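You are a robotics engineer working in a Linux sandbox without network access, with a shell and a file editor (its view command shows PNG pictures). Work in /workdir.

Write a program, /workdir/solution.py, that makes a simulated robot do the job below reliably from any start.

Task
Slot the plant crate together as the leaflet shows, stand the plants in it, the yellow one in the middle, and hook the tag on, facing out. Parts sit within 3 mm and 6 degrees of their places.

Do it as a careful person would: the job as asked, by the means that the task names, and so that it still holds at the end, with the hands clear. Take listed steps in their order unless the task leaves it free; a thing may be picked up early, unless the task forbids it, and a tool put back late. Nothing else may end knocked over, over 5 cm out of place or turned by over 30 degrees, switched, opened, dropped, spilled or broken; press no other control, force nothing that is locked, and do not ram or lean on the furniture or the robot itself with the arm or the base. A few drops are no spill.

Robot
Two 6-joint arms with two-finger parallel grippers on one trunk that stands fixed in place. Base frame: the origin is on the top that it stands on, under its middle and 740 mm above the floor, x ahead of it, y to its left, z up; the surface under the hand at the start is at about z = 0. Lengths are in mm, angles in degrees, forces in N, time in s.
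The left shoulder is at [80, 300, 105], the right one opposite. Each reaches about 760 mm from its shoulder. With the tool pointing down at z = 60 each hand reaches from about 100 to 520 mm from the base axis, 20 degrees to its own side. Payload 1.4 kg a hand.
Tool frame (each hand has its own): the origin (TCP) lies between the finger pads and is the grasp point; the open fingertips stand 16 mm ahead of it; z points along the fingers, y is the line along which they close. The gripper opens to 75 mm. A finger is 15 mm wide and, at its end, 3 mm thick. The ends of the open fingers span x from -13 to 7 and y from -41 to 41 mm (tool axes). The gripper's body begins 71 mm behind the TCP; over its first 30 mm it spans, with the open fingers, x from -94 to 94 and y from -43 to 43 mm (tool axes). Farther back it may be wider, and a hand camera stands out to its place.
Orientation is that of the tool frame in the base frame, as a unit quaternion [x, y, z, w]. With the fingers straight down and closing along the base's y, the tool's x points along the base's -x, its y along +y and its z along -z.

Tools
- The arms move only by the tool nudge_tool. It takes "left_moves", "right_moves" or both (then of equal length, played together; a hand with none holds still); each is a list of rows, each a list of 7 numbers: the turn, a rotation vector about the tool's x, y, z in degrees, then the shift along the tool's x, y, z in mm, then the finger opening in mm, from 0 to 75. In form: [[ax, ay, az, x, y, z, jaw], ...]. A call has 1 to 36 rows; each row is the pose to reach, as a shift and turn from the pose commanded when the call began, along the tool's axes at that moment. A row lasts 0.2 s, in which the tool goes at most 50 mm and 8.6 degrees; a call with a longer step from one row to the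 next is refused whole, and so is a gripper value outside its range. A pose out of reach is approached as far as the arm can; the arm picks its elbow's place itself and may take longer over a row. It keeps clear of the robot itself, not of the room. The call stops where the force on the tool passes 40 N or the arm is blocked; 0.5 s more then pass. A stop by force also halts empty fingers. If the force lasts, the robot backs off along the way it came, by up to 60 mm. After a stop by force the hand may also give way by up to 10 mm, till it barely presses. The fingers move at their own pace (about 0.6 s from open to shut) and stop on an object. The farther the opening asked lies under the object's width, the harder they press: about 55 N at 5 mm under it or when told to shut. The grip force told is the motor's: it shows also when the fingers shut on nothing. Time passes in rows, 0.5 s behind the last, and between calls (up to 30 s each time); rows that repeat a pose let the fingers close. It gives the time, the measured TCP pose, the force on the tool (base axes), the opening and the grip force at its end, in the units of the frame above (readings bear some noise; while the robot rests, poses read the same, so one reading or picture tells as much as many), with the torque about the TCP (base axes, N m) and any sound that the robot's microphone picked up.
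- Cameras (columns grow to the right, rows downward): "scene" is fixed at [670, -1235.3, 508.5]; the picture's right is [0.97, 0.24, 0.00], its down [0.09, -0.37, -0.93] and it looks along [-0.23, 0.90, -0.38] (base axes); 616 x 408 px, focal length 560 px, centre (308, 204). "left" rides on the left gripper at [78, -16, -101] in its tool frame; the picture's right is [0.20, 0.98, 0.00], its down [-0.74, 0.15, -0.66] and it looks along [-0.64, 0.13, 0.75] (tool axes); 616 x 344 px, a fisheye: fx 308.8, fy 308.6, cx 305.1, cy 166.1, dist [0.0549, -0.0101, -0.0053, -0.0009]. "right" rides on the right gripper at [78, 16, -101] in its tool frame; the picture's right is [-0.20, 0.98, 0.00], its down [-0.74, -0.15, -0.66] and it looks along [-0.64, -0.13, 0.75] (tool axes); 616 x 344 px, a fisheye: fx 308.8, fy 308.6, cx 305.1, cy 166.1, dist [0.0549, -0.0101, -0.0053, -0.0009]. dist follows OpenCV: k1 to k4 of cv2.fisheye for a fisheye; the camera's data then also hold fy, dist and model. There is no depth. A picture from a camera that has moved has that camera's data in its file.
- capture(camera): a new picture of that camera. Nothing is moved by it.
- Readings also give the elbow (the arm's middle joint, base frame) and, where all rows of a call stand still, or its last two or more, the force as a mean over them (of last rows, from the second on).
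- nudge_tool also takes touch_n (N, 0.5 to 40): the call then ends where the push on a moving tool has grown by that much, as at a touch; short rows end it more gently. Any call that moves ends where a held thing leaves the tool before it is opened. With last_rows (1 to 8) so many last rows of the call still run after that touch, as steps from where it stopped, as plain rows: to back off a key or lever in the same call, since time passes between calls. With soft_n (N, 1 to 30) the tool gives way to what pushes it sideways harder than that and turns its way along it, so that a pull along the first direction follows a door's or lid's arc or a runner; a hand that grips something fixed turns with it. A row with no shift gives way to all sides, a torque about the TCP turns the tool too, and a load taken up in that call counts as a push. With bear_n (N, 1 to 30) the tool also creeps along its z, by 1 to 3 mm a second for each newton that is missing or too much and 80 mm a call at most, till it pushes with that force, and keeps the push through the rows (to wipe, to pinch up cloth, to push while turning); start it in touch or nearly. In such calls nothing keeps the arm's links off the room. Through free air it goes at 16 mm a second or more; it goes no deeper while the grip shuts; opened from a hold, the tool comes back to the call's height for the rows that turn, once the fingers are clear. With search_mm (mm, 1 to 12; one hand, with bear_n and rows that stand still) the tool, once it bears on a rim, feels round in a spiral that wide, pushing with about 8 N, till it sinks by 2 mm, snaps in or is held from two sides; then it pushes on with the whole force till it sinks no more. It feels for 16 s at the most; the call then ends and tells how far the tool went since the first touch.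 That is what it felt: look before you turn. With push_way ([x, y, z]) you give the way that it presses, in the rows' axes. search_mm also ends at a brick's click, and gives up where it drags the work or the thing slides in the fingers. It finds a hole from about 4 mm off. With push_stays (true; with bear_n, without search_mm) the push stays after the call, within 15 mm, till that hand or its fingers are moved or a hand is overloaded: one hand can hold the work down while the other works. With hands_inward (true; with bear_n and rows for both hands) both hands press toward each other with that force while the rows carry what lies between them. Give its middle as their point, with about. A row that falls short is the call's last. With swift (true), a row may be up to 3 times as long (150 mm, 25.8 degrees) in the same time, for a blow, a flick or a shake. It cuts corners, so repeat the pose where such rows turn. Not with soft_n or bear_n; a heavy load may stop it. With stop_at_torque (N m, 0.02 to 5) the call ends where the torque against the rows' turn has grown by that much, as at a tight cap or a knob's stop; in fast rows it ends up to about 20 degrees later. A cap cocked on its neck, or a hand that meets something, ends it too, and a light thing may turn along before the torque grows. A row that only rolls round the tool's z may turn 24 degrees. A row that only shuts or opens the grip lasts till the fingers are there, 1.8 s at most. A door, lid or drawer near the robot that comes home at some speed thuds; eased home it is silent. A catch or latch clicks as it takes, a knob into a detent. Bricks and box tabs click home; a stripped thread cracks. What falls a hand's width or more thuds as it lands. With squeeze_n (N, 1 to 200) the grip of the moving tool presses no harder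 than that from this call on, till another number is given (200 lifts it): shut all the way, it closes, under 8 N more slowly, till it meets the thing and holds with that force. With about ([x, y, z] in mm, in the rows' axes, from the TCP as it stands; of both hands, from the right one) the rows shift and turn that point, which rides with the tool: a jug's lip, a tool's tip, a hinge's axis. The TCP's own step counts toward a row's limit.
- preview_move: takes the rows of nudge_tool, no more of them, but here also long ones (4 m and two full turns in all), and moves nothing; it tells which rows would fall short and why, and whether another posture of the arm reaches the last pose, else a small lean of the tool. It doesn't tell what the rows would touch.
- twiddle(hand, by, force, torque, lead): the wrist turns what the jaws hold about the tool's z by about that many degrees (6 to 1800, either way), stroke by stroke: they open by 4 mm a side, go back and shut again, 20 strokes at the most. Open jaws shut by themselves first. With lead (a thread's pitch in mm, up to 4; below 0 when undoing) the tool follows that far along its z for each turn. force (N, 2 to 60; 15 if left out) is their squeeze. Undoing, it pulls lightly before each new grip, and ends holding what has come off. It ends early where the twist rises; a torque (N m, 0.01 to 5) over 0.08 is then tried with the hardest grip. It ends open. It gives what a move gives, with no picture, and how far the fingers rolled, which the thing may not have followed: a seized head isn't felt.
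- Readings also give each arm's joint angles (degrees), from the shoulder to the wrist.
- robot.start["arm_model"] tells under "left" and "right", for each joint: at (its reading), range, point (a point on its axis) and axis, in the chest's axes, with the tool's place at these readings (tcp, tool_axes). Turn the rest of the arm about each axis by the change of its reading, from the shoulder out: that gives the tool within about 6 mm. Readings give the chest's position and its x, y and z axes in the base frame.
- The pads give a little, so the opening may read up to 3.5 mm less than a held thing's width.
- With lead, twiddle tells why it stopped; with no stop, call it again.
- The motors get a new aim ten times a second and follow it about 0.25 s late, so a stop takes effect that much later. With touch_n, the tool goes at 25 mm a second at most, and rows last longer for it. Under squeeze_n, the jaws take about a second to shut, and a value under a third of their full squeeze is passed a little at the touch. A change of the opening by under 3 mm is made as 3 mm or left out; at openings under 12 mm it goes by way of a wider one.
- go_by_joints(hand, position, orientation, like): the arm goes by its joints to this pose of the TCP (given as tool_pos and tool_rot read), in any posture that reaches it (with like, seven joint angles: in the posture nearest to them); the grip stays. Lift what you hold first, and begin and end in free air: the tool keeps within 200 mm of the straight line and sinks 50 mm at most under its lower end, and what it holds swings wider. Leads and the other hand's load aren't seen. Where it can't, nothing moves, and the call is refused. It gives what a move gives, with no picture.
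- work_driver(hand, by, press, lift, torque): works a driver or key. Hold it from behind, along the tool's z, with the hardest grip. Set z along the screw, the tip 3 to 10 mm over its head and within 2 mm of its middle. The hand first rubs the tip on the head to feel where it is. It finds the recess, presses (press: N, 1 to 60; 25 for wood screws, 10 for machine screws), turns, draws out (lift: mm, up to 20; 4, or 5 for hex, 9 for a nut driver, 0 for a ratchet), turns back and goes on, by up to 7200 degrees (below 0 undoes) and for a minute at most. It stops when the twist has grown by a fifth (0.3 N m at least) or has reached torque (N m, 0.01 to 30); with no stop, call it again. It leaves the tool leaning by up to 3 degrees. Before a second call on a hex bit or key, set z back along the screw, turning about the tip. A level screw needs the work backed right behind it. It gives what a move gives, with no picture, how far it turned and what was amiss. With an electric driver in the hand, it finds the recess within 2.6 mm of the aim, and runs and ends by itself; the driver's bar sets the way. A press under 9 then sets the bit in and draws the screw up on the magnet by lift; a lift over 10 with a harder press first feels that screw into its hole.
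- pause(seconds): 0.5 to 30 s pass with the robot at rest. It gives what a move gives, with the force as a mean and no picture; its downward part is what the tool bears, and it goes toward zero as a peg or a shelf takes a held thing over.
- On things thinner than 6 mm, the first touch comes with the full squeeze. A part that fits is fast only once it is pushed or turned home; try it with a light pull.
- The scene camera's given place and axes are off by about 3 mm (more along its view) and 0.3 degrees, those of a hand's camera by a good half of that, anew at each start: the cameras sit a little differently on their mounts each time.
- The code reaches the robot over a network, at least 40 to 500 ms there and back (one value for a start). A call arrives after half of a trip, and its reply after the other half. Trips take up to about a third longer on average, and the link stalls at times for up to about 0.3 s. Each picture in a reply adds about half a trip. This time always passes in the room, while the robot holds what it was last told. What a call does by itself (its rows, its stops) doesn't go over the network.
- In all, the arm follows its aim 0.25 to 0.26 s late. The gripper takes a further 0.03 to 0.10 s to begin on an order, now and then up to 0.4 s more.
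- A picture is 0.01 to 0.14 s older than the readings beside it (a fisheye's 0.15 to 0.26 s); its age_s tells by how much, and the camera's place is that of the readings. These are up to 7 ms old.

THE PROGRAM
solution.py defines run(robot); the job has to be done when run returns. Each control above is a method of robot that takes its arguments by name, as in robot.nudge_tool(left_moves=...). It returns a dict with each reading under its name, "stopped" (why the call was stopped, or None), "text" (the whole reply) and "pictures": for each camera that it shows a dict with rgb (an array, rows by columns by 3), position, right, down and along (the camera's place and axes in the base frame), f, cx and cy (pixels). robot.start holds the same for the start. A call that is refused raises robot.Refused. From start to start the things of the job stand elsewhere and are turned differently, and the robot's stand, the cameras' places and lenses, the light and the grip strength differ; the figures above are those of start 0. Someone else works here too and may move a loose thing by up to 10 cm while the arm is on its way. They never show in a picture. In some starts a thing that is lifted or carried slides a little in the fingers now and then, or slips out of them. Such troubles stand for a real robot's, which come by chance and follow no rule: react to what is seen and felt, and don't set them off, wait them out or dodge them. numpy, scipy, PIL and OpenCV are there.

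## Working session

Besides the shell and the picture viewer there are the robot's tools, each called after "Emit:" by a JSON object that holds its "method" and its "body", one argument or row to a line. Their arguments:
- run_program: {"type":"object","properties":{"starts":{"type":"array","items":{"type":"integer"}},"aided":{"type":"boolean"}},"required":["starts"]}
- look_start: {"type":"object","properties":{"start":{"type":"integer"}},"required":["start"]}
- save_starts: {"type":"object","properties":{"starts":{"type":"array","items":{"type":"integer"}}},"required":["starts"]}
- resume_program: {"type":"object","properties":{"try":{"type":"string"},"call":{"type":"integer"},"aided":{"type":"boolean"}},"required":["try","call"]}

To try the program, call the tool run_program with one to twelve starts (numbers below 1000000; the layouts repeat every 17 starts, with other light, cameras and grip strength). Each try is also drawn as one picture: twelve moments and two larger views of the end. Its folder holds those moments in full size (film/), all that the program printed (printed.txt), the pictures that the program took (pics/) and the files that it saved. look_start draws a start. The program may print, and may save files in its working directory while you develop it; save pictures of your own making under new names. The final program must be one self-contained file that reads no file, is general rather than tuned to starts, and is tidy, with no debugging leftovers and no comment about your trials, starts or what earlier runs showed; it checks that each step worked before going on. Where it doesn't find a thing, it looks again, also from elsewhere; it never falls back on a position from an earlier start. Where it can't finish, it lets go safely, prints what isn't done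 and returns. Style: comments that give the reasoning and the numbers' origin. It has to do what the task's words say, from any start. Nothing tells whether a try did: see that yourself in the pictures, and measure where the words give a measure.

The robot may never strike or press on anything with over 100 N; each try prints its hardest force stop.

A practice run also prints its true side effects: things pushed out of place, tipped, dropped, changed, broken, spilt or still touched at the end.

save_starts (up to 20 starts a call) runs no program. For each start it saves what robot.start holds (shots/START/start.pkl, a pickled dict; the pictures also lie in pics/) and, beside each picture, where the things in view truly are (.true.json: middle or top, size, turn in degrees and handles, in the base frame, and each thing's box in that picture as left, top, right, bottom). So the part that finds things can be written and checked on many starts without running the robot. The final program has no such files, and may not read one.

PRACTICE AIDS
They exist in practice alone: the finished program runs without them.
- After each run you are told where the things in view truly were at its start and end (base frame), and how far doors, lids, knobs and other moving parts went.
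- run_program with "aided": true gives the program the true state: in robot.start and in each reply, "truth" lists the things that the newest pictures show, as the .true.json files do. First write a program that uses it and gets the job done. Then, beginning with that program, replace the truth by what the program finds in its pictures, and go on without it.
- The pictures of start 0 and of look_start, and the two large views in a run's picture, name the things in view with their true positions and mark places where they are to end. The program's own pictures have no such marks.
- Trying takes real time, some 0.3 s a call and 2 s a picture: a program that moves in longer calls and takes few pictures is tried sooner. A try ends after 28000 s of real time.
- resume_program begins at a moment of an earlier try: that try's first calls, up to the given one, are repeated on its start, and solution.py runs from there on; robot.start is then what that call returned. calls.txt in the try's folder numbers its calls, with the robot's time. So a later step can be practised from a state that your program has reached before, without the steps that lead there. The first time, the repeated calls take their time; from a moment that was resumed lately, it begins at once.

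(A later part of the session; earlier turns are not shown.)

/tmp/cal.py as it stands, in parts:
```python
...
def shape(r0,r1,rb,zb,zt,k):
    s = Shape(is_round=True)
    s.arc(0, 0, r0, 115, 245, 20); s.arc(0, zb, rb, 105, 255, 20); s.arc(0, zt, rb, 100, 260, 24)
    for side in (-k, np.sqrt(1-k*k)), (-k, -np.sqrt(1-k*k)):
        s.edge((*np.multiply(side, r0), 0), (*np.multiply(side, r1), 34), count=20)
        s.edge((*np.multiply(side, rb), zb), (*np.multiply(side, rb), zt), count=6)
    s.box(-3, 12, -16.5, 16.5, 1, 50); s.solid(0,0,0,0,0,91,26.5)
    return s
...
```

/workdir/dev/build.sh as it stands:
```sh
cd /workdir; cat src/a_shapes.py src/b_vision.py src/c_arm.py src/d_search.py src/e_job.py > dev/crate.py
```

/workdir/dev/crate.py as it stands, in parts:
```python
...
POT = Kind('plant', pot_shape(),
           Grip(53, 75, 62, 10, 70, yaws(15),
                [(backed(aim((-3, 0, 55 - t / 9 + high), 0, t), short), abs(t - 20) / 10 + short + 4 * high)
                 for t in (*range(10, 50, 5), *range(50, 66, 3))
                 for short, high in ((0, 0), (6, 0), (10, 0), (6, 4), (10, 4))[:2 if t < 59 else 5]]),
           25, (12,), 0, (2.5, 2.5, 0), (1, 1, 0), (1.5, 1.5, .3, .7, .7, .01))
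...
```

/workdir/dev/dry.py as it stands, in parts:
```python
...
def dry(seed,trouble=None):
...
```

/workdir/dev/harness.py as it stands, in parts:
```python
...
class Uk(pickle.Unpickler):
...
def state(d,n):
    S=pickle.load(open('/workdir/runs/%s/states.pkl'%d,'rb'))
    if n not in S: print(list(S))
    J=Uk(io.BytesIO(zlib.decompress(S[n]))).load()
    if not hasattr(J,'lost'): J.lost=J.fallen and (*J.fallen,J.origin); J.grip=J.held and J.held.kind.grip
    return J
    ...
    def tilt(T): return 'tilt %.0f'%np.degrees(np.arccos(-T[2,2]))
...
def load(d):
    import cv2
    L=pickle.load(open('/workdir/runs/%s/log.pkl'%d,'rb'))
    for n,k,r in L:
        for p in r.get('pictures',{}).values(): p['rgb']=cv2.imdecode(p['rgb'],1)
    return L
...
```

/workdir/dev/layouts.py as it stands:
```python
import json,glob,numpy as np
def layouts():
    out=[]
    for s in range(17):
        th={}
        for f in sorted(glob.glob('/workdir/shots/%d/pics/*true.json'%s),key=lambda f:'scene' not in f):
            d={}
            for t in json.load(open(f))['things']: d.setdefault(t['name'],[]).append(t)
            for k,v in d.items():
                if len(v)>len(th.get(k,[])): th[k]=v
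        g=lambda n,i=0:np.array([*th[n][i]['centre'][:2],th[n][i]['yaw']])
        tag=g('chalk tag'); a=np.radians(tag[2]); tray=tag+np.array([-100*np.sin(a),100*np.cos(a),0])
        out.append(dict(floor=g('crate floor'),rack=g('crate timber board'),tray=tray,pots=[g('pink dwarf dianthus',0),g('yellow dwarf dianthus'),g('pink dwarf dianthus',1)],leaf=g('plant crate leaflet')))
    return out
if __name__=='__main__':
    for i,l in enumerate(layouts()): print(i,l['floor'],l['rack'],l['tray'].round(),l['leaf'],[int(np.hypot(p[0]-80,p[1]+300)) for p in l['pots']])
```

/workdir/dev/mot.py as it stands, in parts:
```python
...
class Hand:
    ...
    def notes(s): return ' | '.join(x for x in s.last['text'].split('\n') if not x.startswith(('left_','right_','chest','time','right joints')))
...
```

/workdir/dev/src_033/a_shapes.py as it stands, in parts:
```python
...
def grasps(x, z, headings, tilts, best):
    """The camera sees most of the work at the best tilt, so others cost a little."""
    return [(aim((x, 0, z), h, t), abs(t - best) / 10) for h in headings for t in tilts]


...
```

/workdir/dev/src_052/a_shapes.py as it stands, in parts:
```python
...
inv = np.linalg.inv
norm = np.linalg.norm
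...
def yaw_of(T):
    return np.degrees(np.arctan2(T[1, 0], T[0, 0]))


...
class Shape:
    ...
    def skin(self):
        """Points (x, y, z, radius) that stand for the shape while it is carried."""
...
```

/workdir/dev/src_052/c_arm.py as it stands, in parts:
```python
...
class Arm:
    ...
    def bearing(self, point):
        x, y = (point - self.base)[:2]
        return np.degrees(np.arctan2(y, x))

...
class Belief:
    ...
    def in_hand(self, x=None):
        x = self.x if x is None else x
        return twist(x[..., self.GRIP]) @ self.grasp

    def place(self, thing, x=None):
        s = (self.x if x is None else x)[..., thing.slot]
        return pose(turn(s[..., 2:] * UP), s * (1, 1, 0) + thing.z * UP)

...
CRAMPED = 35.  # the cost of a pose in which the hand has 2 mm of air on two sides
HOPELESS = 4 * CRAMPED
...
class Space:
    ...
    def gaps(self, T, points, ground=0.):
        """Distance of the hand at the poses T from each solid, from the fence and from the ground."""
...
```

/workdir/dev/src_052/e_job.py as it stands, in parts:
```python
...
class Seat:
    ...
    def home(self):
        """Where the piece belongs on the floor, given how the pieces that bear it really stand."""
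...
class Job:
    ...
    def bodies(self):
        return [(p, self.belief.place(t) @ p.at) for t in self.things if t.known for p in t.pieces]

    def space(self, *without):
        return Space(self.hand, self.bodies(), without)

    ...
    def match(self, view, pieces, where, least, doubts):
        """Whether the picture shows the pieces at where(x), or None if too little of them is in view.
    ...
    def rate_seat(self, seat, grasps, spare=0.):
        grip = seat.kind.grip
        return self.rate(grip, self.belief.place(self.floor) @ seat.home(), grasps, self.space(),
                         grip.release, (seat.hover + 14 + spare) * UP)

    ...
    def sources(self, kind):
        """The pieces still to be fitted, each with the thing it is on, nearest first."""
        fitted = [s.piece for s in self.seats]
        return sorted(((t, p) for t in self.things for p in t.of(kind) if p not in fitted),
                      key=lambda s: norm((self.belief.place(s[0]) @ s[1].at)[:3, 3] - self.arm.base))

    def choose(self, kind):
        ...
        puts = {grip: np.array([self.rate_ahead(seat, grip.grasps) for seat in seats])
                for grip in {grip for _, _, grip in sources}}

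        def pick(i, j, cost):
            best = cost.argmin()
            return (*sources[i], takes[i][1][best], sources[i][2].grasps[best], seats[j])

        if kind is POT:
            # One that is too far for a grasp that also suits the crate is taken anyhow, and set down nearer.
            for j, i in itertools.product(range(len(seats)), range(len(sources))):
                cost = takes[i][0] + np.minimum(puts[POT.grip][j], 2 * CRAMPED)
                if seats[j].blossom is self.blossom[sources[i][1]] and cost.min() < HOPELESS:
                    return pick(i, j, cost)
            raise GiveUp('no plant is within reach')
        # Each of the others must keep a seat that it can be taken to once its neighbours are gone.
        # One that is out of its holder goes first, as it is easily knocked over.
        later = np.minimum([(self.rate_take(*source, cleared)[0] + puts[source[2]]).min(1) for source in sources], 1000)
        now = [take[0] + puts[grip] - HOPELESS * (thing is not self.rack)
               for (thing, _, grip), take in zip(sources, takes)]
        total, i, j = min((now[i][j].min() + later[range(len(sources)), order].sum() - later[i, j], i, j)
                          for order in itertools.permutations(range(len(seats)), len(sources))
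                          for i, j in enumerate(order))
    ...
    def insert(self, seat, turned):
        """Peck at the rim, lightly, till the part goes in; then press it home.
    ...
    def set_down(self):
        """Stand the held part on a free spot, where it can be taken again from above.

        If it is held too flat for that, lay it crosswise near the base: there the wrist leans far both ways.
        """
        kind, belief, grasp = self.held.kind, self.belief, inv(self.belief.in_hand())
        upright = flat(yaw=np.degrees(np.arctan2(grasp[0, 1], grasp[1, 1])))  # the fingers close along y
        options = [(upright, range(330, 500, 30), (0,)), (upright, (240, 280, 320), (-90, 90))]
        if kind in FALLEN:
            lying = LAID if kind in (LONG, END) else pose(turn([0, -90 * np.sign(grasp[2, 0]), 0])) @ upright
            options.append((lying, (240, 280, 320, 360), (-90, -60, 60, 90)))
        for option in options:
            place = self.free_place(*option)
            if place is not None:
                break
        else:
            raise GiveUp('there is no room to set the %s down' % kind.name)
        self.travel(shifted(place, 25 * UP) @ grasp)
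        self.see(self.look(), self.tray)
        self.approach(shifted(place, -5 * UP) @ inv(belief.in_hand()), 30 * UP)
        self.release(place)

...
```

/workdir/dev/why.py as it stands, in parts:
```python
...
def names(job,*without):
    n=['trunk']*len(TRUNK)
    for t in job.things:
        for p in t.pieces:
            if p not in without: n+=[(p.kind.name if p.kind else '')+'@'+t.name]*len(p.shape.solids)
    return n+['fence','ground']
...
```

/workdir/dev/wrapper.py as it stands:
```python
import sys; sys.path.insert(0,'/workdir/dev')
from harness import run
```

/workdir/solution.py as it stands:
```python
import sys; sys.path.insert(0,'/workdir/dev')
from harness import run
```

```bash
cd /workdir && cat > dev/potsteep.py <<'E'
import sys,re,glob,pickle,numpy as np
sys.path.insert(0,'dev'); import harness as H, crate as C
G=C.POT.grip.grasps; tilt=np.degrees(np.arccos(-G[:,2,2])).round()
for d in sorted(glob.glob('runs/052_*')+glob.glob('runs/047_*')):
    d=d[5:]; H.R=None
    for l in open('runs/%s/detail.txt'%d):
        m=re.match(r'\[(\d+)\] INSERT plant \[\s*(-?\d+)\..*turn (-?\d+)',l)
        if not m: continue
        S=pickle.load(open('runs/%s/states.pkl'%d,'rb')); n=max(k for k in S if k!='end' and k<=int(m[1]))
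        J=H.state(d,n)
        seat=[s for s in J.seats if s.kind is C.POT and s.at[0,3]==int(m[2])][0]
        cost,turns=J.rate_seat(seat,G); tot=cost+C.POT.grip.costs
        i=np.where(tilt<43,tot,np.inf).argmin()
        T=J.belief.place(J.floor)@seat.home()@turns[i]@G[i]
        sp=J.space(); names=['trunk']*len(C.TRUNK)+[(p.kind.name if p.kind else 'board') for p,_ in J.bodies() for s in p.shape.solids]+['fence','ground']
        g2=sp.gaps(T,C.skin(62)); o=g2.argsort()[:2]
        print(d,'%4s'%m[2],'steep: tilt %d turn %.0f cost %.0f'%(tilt[i],C.yaw_of(turns[i]),cost[i]),[(names[k],round(float(g2[k]),1)) for k in o],'flat best %.0f'%cost[tilt>43].min())
E
OMP_NUM_THREADS=1 python dev/potsteep.py; cat dev/dry.py
```

```text
047_start75  -66 steep: tilt 15 turn 105 cost 3 [('end slat', 7.2), ('post', 9.5)] flat best 12
047_start75   66 steep: tilt 20 turn 75 cost 3 [('end slat', 7.4), ('post', 8.7)] flat best 12
047_start75    0 steep: tilt 20 turn 30 cost 4 [('long slat', 5.6), ('plant', 10.3)] flat best 14
047_start76  -66 steep: tilt 15 turn 105 cost 4 [('end slat', 6.6), ('post', 9.2)] flat best 13
047_start76   66 steep: tilt 15 turn 75 cost 2 [('end slat', 8.1), ('post', 9.4)] flat best 13
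047_start76    0 steep: tilt 20 turn 30 cost 3 [('long slat', 7.1), ('plant', 10.1)] flat best 15
047_start77  -66 steep: tilt 15 turn 105 cost 3 [('end slat', 7.2), ('post', 9.8)] flat best 17
047_start77   66 steep: tilt 20 turn 75 cost 4 [('end slat', 6.9), ('post', 8.8)] flat best 13
047_start77    0 steep: tilt 20 turn 30 cost 4 [('long slat', 6.5), ('plant', 9.7)] flat best 16
047_start78  -66 steep: tilt 20 turn 105 cost 3 [('end slat', 7.6), ('post', 8.6)] flat best 14
047_start78   66 steep: tilt 20 turn 75 cost 3 [('end slat', 7.4), ('post', 8.5)] flat best 12
047_start78    0 steep: tilt 20 turn 30 cost 5 [('long slat', 6.1), ('plant', 8.7)] flat best 14
047_start79  -66 steep: tilt 15 turn 105 cost 3 [('end slat', 7.3), ('post', 10.1)] flat best 12
047_start79   66 steep: tilt 15 turn 75 cost 3 [('end slat', 6.8), ('post', 10.5)] flat best 12
047_start79    0 steep: tilt 20 turn 30 cost 4 [('long slat', 6.7), ('plant', 8.9)] flat best 15
047_start80  -66 steep: tilt 15 turn 105 cost 2 [('end slat', 7.4), ('post', 10.1)] flat best 11
047_start80   66 steep: tilt 15 turn 75 cost 3 [('end slat', 6.5), ('post', 10.2)] flat best 12
047_start80    0 steep: tilt 20 turn 30 cost 4 [('long slat', 6.5), ('plant', 8.5)] flat best 15
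047_start81  -66 steep: tilt 15 turn 105 cost 2 [('end slat', 8.0), ('post', 10.0)] flat best 13
047_start81   66 steep: tilt 15 turn 75 cost 4 [('end slat', 6.6), ('post', 9.6)] flat best 14
047_start81    0 steep: tilt 20 turn 30 cost 5 [('long slat', 5.8), ('plant', 8.5)] flat best 18
047_start82  -66 steep: tilt 15 turn 105 cost 4 [('end slat', 6.5), ('post', 9.5)] flat best 13
047_start82   66 steep: tilt 20 turn 75 cost 4 [('end slat', 7.1), ('post', 8.7)] flat best 12
047_start82    0 steep: tilt 20 turn 30 cost 4 [('long slat', 5.6), ('plant', 11.0)] flat best 15
047_start83  -66 steep: tilt 15 turn 105 cost 4 [('end slat', 6.4), ('post', 9.6)] flat best 14
047_start83   66 steep: tilt 15 turn 75 cost 3 [('end slat', 7.2), ('post', 9.0)] flat best 14
047_start83    0 steep: tilt 20 turn -30 cost 3 [('long slat', 7.8), ('plant', 10.5)] flat best 14
052_start84  -66 steep: tilt 20 turn 105 cost 3 [('end slat', 7.9), ('post', 9.0)] flat best 11
052_start84   66 steep: tilt 20 turn 75 cost 3 [('end slat', 7.0), ('post', 8.9)] flat best 11
052_start84    0 steep: tilt 20 turn 30 cost 3 [('long slat', 7.9), ('plant', 9.7)] flat best 16
052_start85  -66 steep: tilt 20 turn 105 cost 3 [('end slat', 7.3), ('post', 8.9)] flat best 14
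052_start85   66 steep: tilt 20 turn 75 cost 5 [('end slat', 7.5), ('post', 8.7)] flat best 12
052_start85    0 steep: tilt 20 turn 30 cost 3 [('long slat', 6.8), ('plant', 10.1)] flat best 14
052_start86  -66 steep: tilt 15 turn 105 cost 3 [('end slat', 6.7), ('post', 9.4)] flat best 13
052_start86   66 steep: tilt 15 turn 75 cost 3 [('end slat', 6.9), ('post', 9.6)] flat best 14
052_start86    0 steep: tilt 20 turn 30 cost 5 [('long slat', 5.5), ('plant', 9.0)] flat best 16
052_start87  -66 steep: tilt 10 turn 60 cost 4 [('end slat', 6.0), ('post', 11.4)] flat best 27
052_start87   66 steep: tilt 15 turn 45 cost 5 [('long slat', 6.6), ('post', 7.2)] flat best 11
052_start87    0 steep: tilt 20 turn 30 cost 4 [('long slat', 7.1), ('plant', 8.8)] flat best 24
052_start88  -66 steep: tilt 20 turn 105 cost 4 [('end slat', 7.3), ('post', 8.9)] flat best 18
052_start88   66 steep: tilt 25 turn 75 cost 6 [('post', 5.8), ('end slat', 8.0)] flat best 13
052_start88    0 steep: tilt 20 turn 30 cost 3 [('long slat', 7.1), ('plant', 10.0)] flat best 14
052_start89  -66 steep: tilt 20 turn 105 cost 3 [('end slat', 8.0), ('post', 8.9)] flat best 11
052_start89   66 steep: tilt 20 turn 75 cost 4 [('end slat', 6.4), ('post', 9.2)] flat best 11
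052_start89    0 steep: tilt 20 turn 30 cost 3 [('long slat', 7.4), ('plant', 8.8)] flat best 18
052_start90  -66 steep: tilt 10 turn 105 cost 3 [('end slat', 7.0), ('post', 10.7)] flat best 14
052_start90   66 steep: tilt 10 turn 75 cost 2 [('end slat', 7.5), ('post', 10.2)] flat best 13
052_start90    0 steep: tilt 20 turn 30 cost 4 [('long slat', 5.9), ('plant', 9.4)] flat best 13
052_start91  -66 steep: tilt 10 turn 60 cost 3 [('end slat', 6.2), ('post', 11.9)] flat best 19
052_start91   66 steep: tilt 20 turn 45 cost 5 [('long slat', 5.6), ('post', 8.3)] flat best 10
052_start91    0 steep: tilt 20 turn -30 cost 3 [('long slat', 7.9), ('plant', 8.6)] flat best 15
052_start92  -66 steep: tilt 20 turn 105 cost 3 [('end slat', 7.8), ('post', 8.8)] flat best 12
052_start92   66 steep: tilt 20 turn 75 cost 3 [('end slat', 7.8), ('post', 8.2)] flat best 13
052_start92    0 steep: tilt 20 turn 30 cost 3 [('long slat', 6.8), ('plant', 9.9)] flat best 15
"""kinematic dry run on made-up layouts: perfect arm, perfect sight.  python3 dev/dry.py first last"""
import sys,pickle,time,traceback; sys.path.insert(0,'/workdir/dev')
import crate as C, numpy as np
from layouts import layouts
from scipy.spatial.transform import Rotation
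np.set_printoptions(precision=1,suppress=True,linewidth=200)
LAY=layouts()
START=pickle.load(open('/workdir/shots/0/start.pkl','rb'))
class Fake:
    class Refused(Exception): pass
    def __init__(s):
        s.start=START; s.arm=C.Arm(START); s.q=s.arm.at.copy(); s.w=75.; s.want=None; s.worst=(99,); s.room=99; s.J=None; s.phase=''
    def reply(s,text=''):
        T=s.arm.forward(s.q); a=np.insert(s.q,2,0)
        return {'right_tool_rot':Rotation.from_matrix(T[:3,:3]).as_quat(),'right_tool_pos':T[:3,3],'right_joint angles':a,'right_width':s.w,'stopped':None,'text':text}
    def nudge_tool(s,right_moves,**k):
        rows=np.array(right_moves); T0=s.arm.forward(s.q); Ts=T0@C.twist(np.c_[rows[:,3:6],rows[:,:3]]); J=s.J
        st=C.untwist(C.inv(np.vstack([[T0],Ts[:-1]]))@Ts)
        if C.norm(st[:,:3],axis=1).max()>50 or C.norm(st[:,3:],axis=1).max()>8.6: raise s.Refused('step')
        qs=[]
        for T in Ts:
            q=s.arm.inverse(T,s.q)
            if np.isnan(q).any() or (q<s.arm.range[:,0]).any() or (q>s.arm.range[:,1]).any(): return s.reply('out of reach')
            s.q=q; qs.append(q)
        s.w=s.want-1 if rows[-1,6]==0 else rows[-1,6]
        if s.phase=='travel':
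            g=J.space().gaps(s.arm.forward(np.array(qs)+J.belief.offset),J.hand_skin(s.w))
            if g.min()<s.worst[0]: s.worst=(round(float(g.min()),1),s.kind,int(g.min(0).argmin()),bool(J.held))
        return s.reply()
def box(c,l,w): return C.apply(C.flat(*c),np.c_[C.rectangle(0,0,l,w),np.zeros(4)])[:,:2]
def apart(a,b):
    best=-1e9
    for P,Q in (a,b),(b,a):
        for i in range(4):
            n=C.unit(np.array([P[(i+1)%4,1]-P[i,1],P[i,0]-P[(i+1)%4,0]])); best=max(best,((Q-P[i])@n).min())
    return best
def make(seed):
    r=np.random.default_rng(seed); b=LAY[seed%17]
    if seed<17: return b['floor'],b['rack'],b['tray'],b['pots'],r
    sh=np.r_[(18,58),0]*(r.random()<.25)
    rel=[(C.inv(C.flat(*b['tray']))@(*p[:2],0,1)) for p in b['pots']]
    while 1:
        f=sh+(420,-295,-44)+r.uniform(-1,1,3)*(52,52,28); k=sh+(227,-67,-46)+r.uniform(-1,1,3)*(16,20,10); t=sh+(659,-496,-41)+r.uniform(-1,1,3)*(21,24,23)
        F,K,T=box(f,252,118),box(k,240,300),box(t,240,300); pots=[C.flat(*t)@p for p in rel]
        if min(apart(F,K),apart(F,T))>8 and max(np.hypot(p[0]-80,p[1]+300) for p in pots)<690: return f,k,t,pots,r
def dry(seed,trouble=None):
    f,k,t,pots,r=make(seed); R=Fake(); J=R.J=C.Job(R); B=J.belief; notes=[]; costs=[]
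    B.x[B.OFFSET]=r.normal(size=6)*(.2,.4,.4,1.5,1.2,1.8)
    for th,p in zip(J.things,(f,k,t,*[(p[0],p[1],0) for p in pots])): B.x[th.slot]=p; th.known=True
    for th in J.plants: th.z=8.
    def see(view,thing,least=None):
        B.x[B.OFFSET]+=r.normal(size=6)*(0,.03,.03,.05,.05,.05); return True
    J.survey=lambda:None; J.hand.look=lambda:None; J.see=see; J.see_held=lambda v:True; J.refit=lambda *a:True; J.find_grooves=lambda *a:None
    take,travel,set_down,insert=J.take,J.travel,J.set_down,J.insert
    def tk(thing,piece,grip,turned,grasp):
        R.want=grip.width; R.kind=piece.kind.name; take(thing,piece,grip,turned,grasp)
        B.x[B.GRIP]+=r.normal(size=6)*(1,0,1.5,0,1,0)+(r.random()<.15)*np.array([2,0,5,0,-2,0])
    def tv(*a):
        R.phase='travel'
        try: travel(*a)
        finally: R.phase=''
    def ins(seat,turned):
        costs.append((round(min(999,float(J.rate_seat(seat,C.inv(B.in_hand())[None],0)[0][0]))),seat.kind.name)); return insert(seat,turned)
    J.take,J.travel,J.insert=tk,tv,ins; R.kind=''; J.set_down=lambda:(notes.append('stage'),set_down())
    C.print=lambda *a:notes.append(' '.join(map(str,a[1:]))+'@'+R.kind)
    mr=J.make_room
    def mk():
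        R.want=38.; R.kind='floor'; a=B.x[J.floor.slot].copy(); mr(); d=B.x[J.floor.slot]-a
        if abs(d).max()>1: notes.append('slid %s'%np.round(d))
    J.make_room=mk
    if trouble: trouble(J,R,r,notes)
    t0=time.process_time()
    try: J.do(); res='ok'
    except (C.GiveUp,C.Retry) as why: res='FAIL %s'%why
    except Exception: res='CRASH '+traceback.format_exc()
    print(seed,res,'floor',np.round(f),'worst travel',R.worst,'put',max(costs,default=None),list(dict.fromkeys(notes)),len(notes),'cpu %.0f'%(time.process_time()-t0),flush=True)
    return J
if __name__=='__main__':
    for s in range(int(sys.argv[1]),int(sys.argv[2])): dry(s)
```

```bash
cd /workdir && python - <<'E'
import sys; sys.path.insert(0,'dev'); from ed import *
sub('e_job','''            # One that is too far for a grasp that also suits the crate is taken anyhow, and set down nearer.
            for j, i in itertools.product(range(len(seats)), range(len(sources))):
                cost = takes[i][0] + np.minimum(puts[POT.grip][j], 2 * CRAMPED)
                if seats[j].blossom is self.blossom[sources[i][1]] and cost.min() < HOPELESS:
                    return pick(i, j, cost)
''','''            # Tilted by over 43 degrees, the hand brushes the crate and drags a pot to the wall of its hole.
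            # So a plant that is too far for a steeper grasp is first set down nearer.
            for j, i in itertools.product(range(len(seats)), range(len(sources))):
                put = puts[POT.grip][j] + CRAMPED * (POT.grip.grasps[:, 2, 2] > -.73)
                detour = put.min() + 20
                cost = takes[i][0] + np.minimum(put, detour)
                if seats[j].blossom is self.blossom[sources[i][1]] and cost.min() < HOPELESS:
                    *way, seat = pick(i, j, cost)
                    return *way, seat if put[cost.argmin()] < detour else None
''')
E
sh dev/build.sh
cat > dev/dry2.py <<'E'
import sys; sys.path.insert(0,'/workdir/dev')
import dry, crate as C, numpy as np
def trouble(J,R,r,notes):
    fp=J.free_place
    def f(att,radii,sides):
        p=fp(att,radii,sides); g=C.inv(J.belief.in_hand())
        if p is None: notes.append('NOPLACE')
        else:
            gaps=J.space().gaps(p@g,C.skin(75))
            notes.append('[t%.0f r%.0f b%.0f z%.0f gap%.0f/%d%s]'%(np.degrees(np.arccos(-g[2,2])),C.norm((p[:3,3]-J.arm.base)[:2]),J.arm.bearing(p[:3,3]),p[2,3],gaps.min(),gaps.argmin()-len(gaps),'' if p[2,2]>.9 else ' LYING'))
        return p
    J.free_place=f
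    ins=J.insert
    def i(seat,t):
        if seat.kind is C.POT: notes.append('in%d:t%.0f'%(seat.at[0,3],np.degrees(np.arccos(-J.belief.in_hand()[2,2]))))
        return ins(seat,t)
    J.insert=i
for s in range(int(sys.argv[1]),int(sys.argv[2])): dry.dry(s,trouble)
E
export OMP_NUM_THREADS=1; (timeout 560 python dev/dry2.py 0 9 > /tmp/d1.txt &  timeout 560 python dev/dry2.py 9 17 > /tmp/d2.txt; wait); cat /tmp/d1.txt /tmp/d2.txt | sed 's/floor.*put/put/'
```

```text
0 ok put (13, 'tag') ['in-66:t30', 'stage', '[t54 r450 b-19 z0 gap20/-1]', 'in66:t24', 'in0:t20'] 7 cpu 29
1 ok put (12, 'tag') ['in-66:t28', 'stage', '[t50 r420 b-17 z0 gap30/-1]', 'in66:t21', '[t56 r420 b-17 z0 gap14/-1]', 'in0:t19'] 7 cpu 28
2 ok put (14, 'tag') ['in-66:t26', 'stage', '[t49 r480 b1 z0 gap13/-23]', 'in66:t22', '[t59 r480 b1 z0 gap7/-1]', 'in0:t20'] 7 cpu 29
3 ok put (40, 'tag') ['in-66:t30', 'stage', '[t50 r420 b-18 z0 gap13/-20]', 'in66:t26', '[t53 r420 b-18 z0 gap13/-20]', 'in0:t17'] 7 cpu 32
4 ok put (21, 'tag') ['in-66:t25', 'stage', '[t49 r420 b-11 z0 gap30/-22]', 'in66:t20', '[t54 r420 b-11 z0 gap21/-1]', 'in0:t19'] 7 cpu 36
5 ok put (18, 'tag') ['in-66:t28', 'stage', '[t58 r480 b-35 z0 gap10/-1]', 'in66:t19', '[t58 r480 b-35 z0 gap11/-1]', 'in0:t20'] 7 cpu 30
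6 ok put (15, 'tag') ['in-66:t30', 'in66:t40', 'stage', '[t60 r450 b-20 z0 gap7/-1]', 'in0:t20'] 5 cpu 28
7 ok put (10, 'tag') ['in-66:t35', 'stage', '[t57 r450 b-23 z0 gap13/-1]', 'in66:t21', '[t59 r450 b-23 z0 gap7/-1]', 'in0:t18'] 7 cpu 30
8 ok put (11, 'tag') ['in-66:t29', 'stage', '[t55 r480 b4 z0 gap21/-1]', 'in66:t23', '[t57 r480 b-36 z0 gap14/-1]', 'in0:t18'] 7 cpu 28
9 ok put (32, 'tag') ['in-66:t32', 'stage', '[t49 r450 b-22 z0 gap15/-22]', 'in66:t19', '[t58 r450 b-22 z0 gap9/-1]', 'in0:t19'] 7 cpu 28
10 ok put (13, 'tag') ['in-66:t35', 'stage', '[t58 r480 b7 z0 gap16/-1]', 'in66:t17', '[t57 r480 b-33 z0 gap12/-1]', 'in0:t20'] 7 cpu 28
11 ok put (52, 'tag') ['in-66:t34', 'stage', '[t58 r480 b-1 z0 gap11/-1]', 'in66:t18', '[t56 r480 b-33 z0 gap15/-1]', 'in0:t21'] 7 cpu 29
12 ok put (26, 'tag') ['in-66:t29', 'stage', '[t50 r480 b0 z0 gap31/-1]', 'in66:t13', '[t58 r480 b0 z0 gap9/-1]', 'in0:t19'] 7 cpu 33
13 ok put (53, 'tag') ['in-66:t25', 'stage', '[t50 r450 b-15 z8 gap13/-22]', 'in66:t14', '[t44 r450 b-15 z8 gap13/-22]', 'in0:t19'] 7 cpu 29
14 ok put (23, 'tag') ['in-66:t29', 'stage', '[t52 r420 b-28 z0 gap21/-24]', 'in66:t19', '[t59 r480 b-36 z0 gap8/-1]', 'in0:t18'] 7 cpu 29
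15 ok put (34, 'tag') ['in-66:t36', 'stage', '[t58 r480 b-0 z0 gap10/-21]', 'in66:t21', '[t60 r480 b-32 z0 gap5/-1]', 'in0:t20'] 7 cpu 31
16 ok put (27, 'tag') ['in-66:t25', 'stage', '[t45 r480 b8 z0 gap16/-20]', 'in66:t20', '[t53 r420 b-32 z0 gap23/-1]', 'in0:t22'] 7 cpu 27
```

```bash
cd /workdir && export OMP_NUM_THREADS=1; (timeout 570 python dev/dry2.py 17 33 > /tmp/d1.txt &  timeout 570 python dev/dry2.py 33 49 > /tmp/d2.txt; wait); cat /tmp/d1.txt /tmp/d2.txt | sed 's/floor \[.*put/put/' | cut -c1-190
```

```text
17 ok put (21, 'tag') ['in-66:t37', 'stage', '[t59 r480 b6 z0 gap8/-1]', 'in66:t18', '[t55 r480 b-34 z0 gap18/-1]', 'in0:t21'] 7 cpu 30
18 ok put (60, 'tag') ['in-66:t36', 'stage', '[t60 r480 b-35 z0 gap5/-1]', 'in66:t19', '[t60 r480 b-35 z0 gap4/-1]', 'in0:t21'] 7 cpu 28
19 ok put (21, 'tag') ['in-66:t30', 'stage', '[t54 r450 b-25 z0 gap19/-22]', 'in66:t19', '[t60 r450 b-25 z0 gap4/-1]', 'in0:t20'] 7 cpu 34
20 ok put (11, 'tag') ['in-66:t35', 'stage', '[t57 r480 b-0 z0 gap13/-21]', 'in66:t17', '[t60 r480 b-32 z0 gap7/-1]', 'in0:t20'] 7 cpu 30
21 ok put (11, 'tag') ['in-66:t25', 'stage', '[t47 r420 b-23 z0 gap16/-22]', 'in66:t19', '[t54 r420 b-23 z0 gap17/-22]', 'in0:t21'] 7 cpu 30
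22 ok put (12, 'tag') ['in-66:t30', 'stage', '[t53 r480 b4 z0 gap28/-20]', 'in66:t18', '[t58 r480 b-36 z0 gap16/-1]', 'in0:t21'] 7 cpu 28
23 ok put (13, 'tag') ['in-66:t29', 'stage', '[t48 r480 b0 z0 gap11/-21]', 'in66:t19', '[t58 r420 b-32 z0 gap10/-1]', 'in0:t20'] 7 cpu 30
24 ok put (13, 'tag') ['in-66:t25', 'in66:t40', 'stage', '[t53 r420 b-25 z0 gap13/-25]', 'in0:t21'] 5 cpu 21
25 ok put (35, 'tag') ['in-66:t36', 'stage', '[t59 r480 b9 z0 gap9/-1]', 'in66:t21', '[t58 r480 b-31 z0 gap7/-1]', 'in0:t20'] 7 cpu 26
26 ok put (59, 'tag') ['in-66:t29', 'stage', '[t54 r480 b4 z0 gap22/-1]', 'in66:t20', '[t52 r480 b-36 z0 gap25/-1]', 'in0:t19'] 7 cpu 29
27 ok put (11, 'plant') ['in-66:t30', 'in66:t40', 'stage', '[t57 r450 b-36 z0 gap11/-1]', 'in0:t20'] 5 cpu 21
28 ok put (15, 'tag') ['in-66:t31', 'stage', '[t42 r450 b-17 z0 gap15/-23]', 'in66:t18', '[t54 r450 b-17 z0 gap14/-23]', 'in0:t19'] 7 cpu 26
29 ok put (14, 'tag') ['in-66:t35', 'stage', '[t54 r480 b-32 z0 gap25/-1]', 'in66:t19', '[t57 r480 b-32 z0 gap17/-1]', 'in0:t19'] 7 cpu 30
30 ok put (26, 'tag') ['in-66:t28', 'stage', '[t52 r480 b11 z0 gap14/-20]', 'in66:t22', '[t57 r420 b-21 z0 gap12/-1]', 'in0:t21'] 7 cpu 27
31 ok put (11, 'tag') ['in-66:t33', 'stage', '[t60 r420 b-18 z0 gap7/-1]', 'in66:t19', '[t60 r480 b-34 z0 gap8/-1]', 'in0:t22'] 7 cpu 28
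32 ok put (15, 'tag') ['in-66:t35', 'stage', '[t59 r480 b-27 z0 gap7/-1]', 'in66:t19', '[t59 r480 b-27 z0 gap6/-1]', 'in0:t19'] 7 cpu 29
33 ok put (10, 'tag') ['in-66:t34', 'stage', '[t54 r450 b-18 z0 gap13/-23]', 'in66:t17', '[t60 r450 b-18 z0 gap3/-1]', 'in0:t20'] 7 cpu 26
34 ok put (12, 'tag') ['in-66:t31', 'stage', '[t53 r480 b11 z0 gap15/-20]', 'in66:t20', '[t57 r420 b-21 z0 gap13/-1]', 'in0:t19'] 7 cpu 30
35 ok put (21, 'tag') ['in-66:t25', 'stage', '[t43 r480 b7 z0 gap40/-1]', 'in66:t18', '[t51 r450 b-33 z0 gap30/-23]', 'in0:t19'] 7 cpu 31
36 ok put (40, 'tag') ['in-66:t30', 'stage', '[t55 r390 b-14 z0 gap14/-22]', 'in66:t21', '[t52 r480 b-30 z0 gap25/-1]', 'in0:t18'] 7 cpu 30
37 ok put (36, 'tag') ['in-66:t31', 'stage', '[t55 r480 b-19 z8 gap9/-5]', 'in66:t20', '[t54 r480 b-35 z0 gap19/-1]', 'in0:t20'] 7 cpu 27
38 ok put (16, 'tag') ['in-66:t30', 'stage', '[t56 r480 b5 z0 gap16/-1]', 'in66:t21', '[t57 r480 b-35 z0 gap13/-1]', 'in0:t21'] 7 cpu 29
39 ok put (19, 'tag') ['in-66:t30', 'stage', '[t47 r450 b-22 z0 gap20/-24]', 'in66:t20', '[t55 r450 b-22 z0 gap12/-24]', 'in0:t19'] 7 cpu 31
40 ok put (21, 'tag') ['slid [-0. -0. 21.]', 'in-66:t29', 'stage', '[t46 r390 b-16 z0 gap16/-25]', 'in66:t21', '[t55 r420 b-24 z0 gap16/-1]', 'in0:t19'] 8 cpu 33
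41 ok put (17, 'tag') ['slid [-0. -0. -7.]', 'in-66:t31', 'stage', '[t59 r450 b-25 z0 gap7/-1]', 'in66:t20', '[t59 r450 b-25 z0 gap9/-1]', 'in0:t21'] 8 cpu 33
42 ok put (17, 'tag') ['in-66:t35', 'stage', '[t56 r450 b-18 z0 gap16/-1]', 'in66:t20', '[t60 r450 b-18 z0 gap10/-1]', 'in0:t20'] 7 cpu 25
43 ok put (27, 'tag') ['slid [ -0.  -0. -14.]', 'in-66:t30', 'stage', '[t48 r480 b-2 z0 gap28/-22]', 'in66:t18', '[t52 r480 b-2 z0 gap28/-22]', 'in0:t20'] 8 cpu 33
44 ok put (23, 'tag') ['in-66:t29', 'stage', '[t50 r450 b-11 z0 gap16/-22]', 'in66:t20', '[t56 r450 b-11 z0 gap13/-22]', 'in0:t19'] 7 cpu 32
45 ok put (10, 'tag') ['in-66:t28', 'stage', '[t48 r450 b-16 z0 gap13/-25]', 'in66:t20', '[t57 r450 b-16 z0 gap13/-25]', 'in0:t20'] 7 cpu 27
46 ok put (14, 'tag') ['in-66:t33', 'stage', '[t49 r480 b0 z0 gap20/-22]', 'in66:t20', '[t58 r450 b-32 z0 gap8/-1]', 'in0:t18'] 7 cpu 27
47 ok put (31, 'tag') ['in-66:t35', 'stage', '[t60 r420 b-26 z0 gap11/-1]', 'in66:t21', '[t59 r480 b-34 z0 gap7/-1]', 'in0:t20'] 7 cpu 32
48 ok put (18, 'tag') ['in-66:t28', 'stage', '[t63 r480 b-34 z0 gap-0/-1]', 'in66:t22', '[t56 r480 b-34 z0 gap14/-1]', 'in0:t18'] 7 cpu 29
```

```bash
cd /workdir && python - <<'E'
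import sys; sys.path.insert(0,'dev'); from ed import *
sub('e_job','''(upright, (240, 280, 320), (-90, 90))]''','''(upright, (240, 280, 320), (-90, 90)),
                   (upright, (510, 540), (0,))]''')
E
sh dev/build.sh; cp dev/wrapper.py solution.py; python -c "import sys; sys.path.insert(0,'dev'); import crate"
```

```text
(no output)
```

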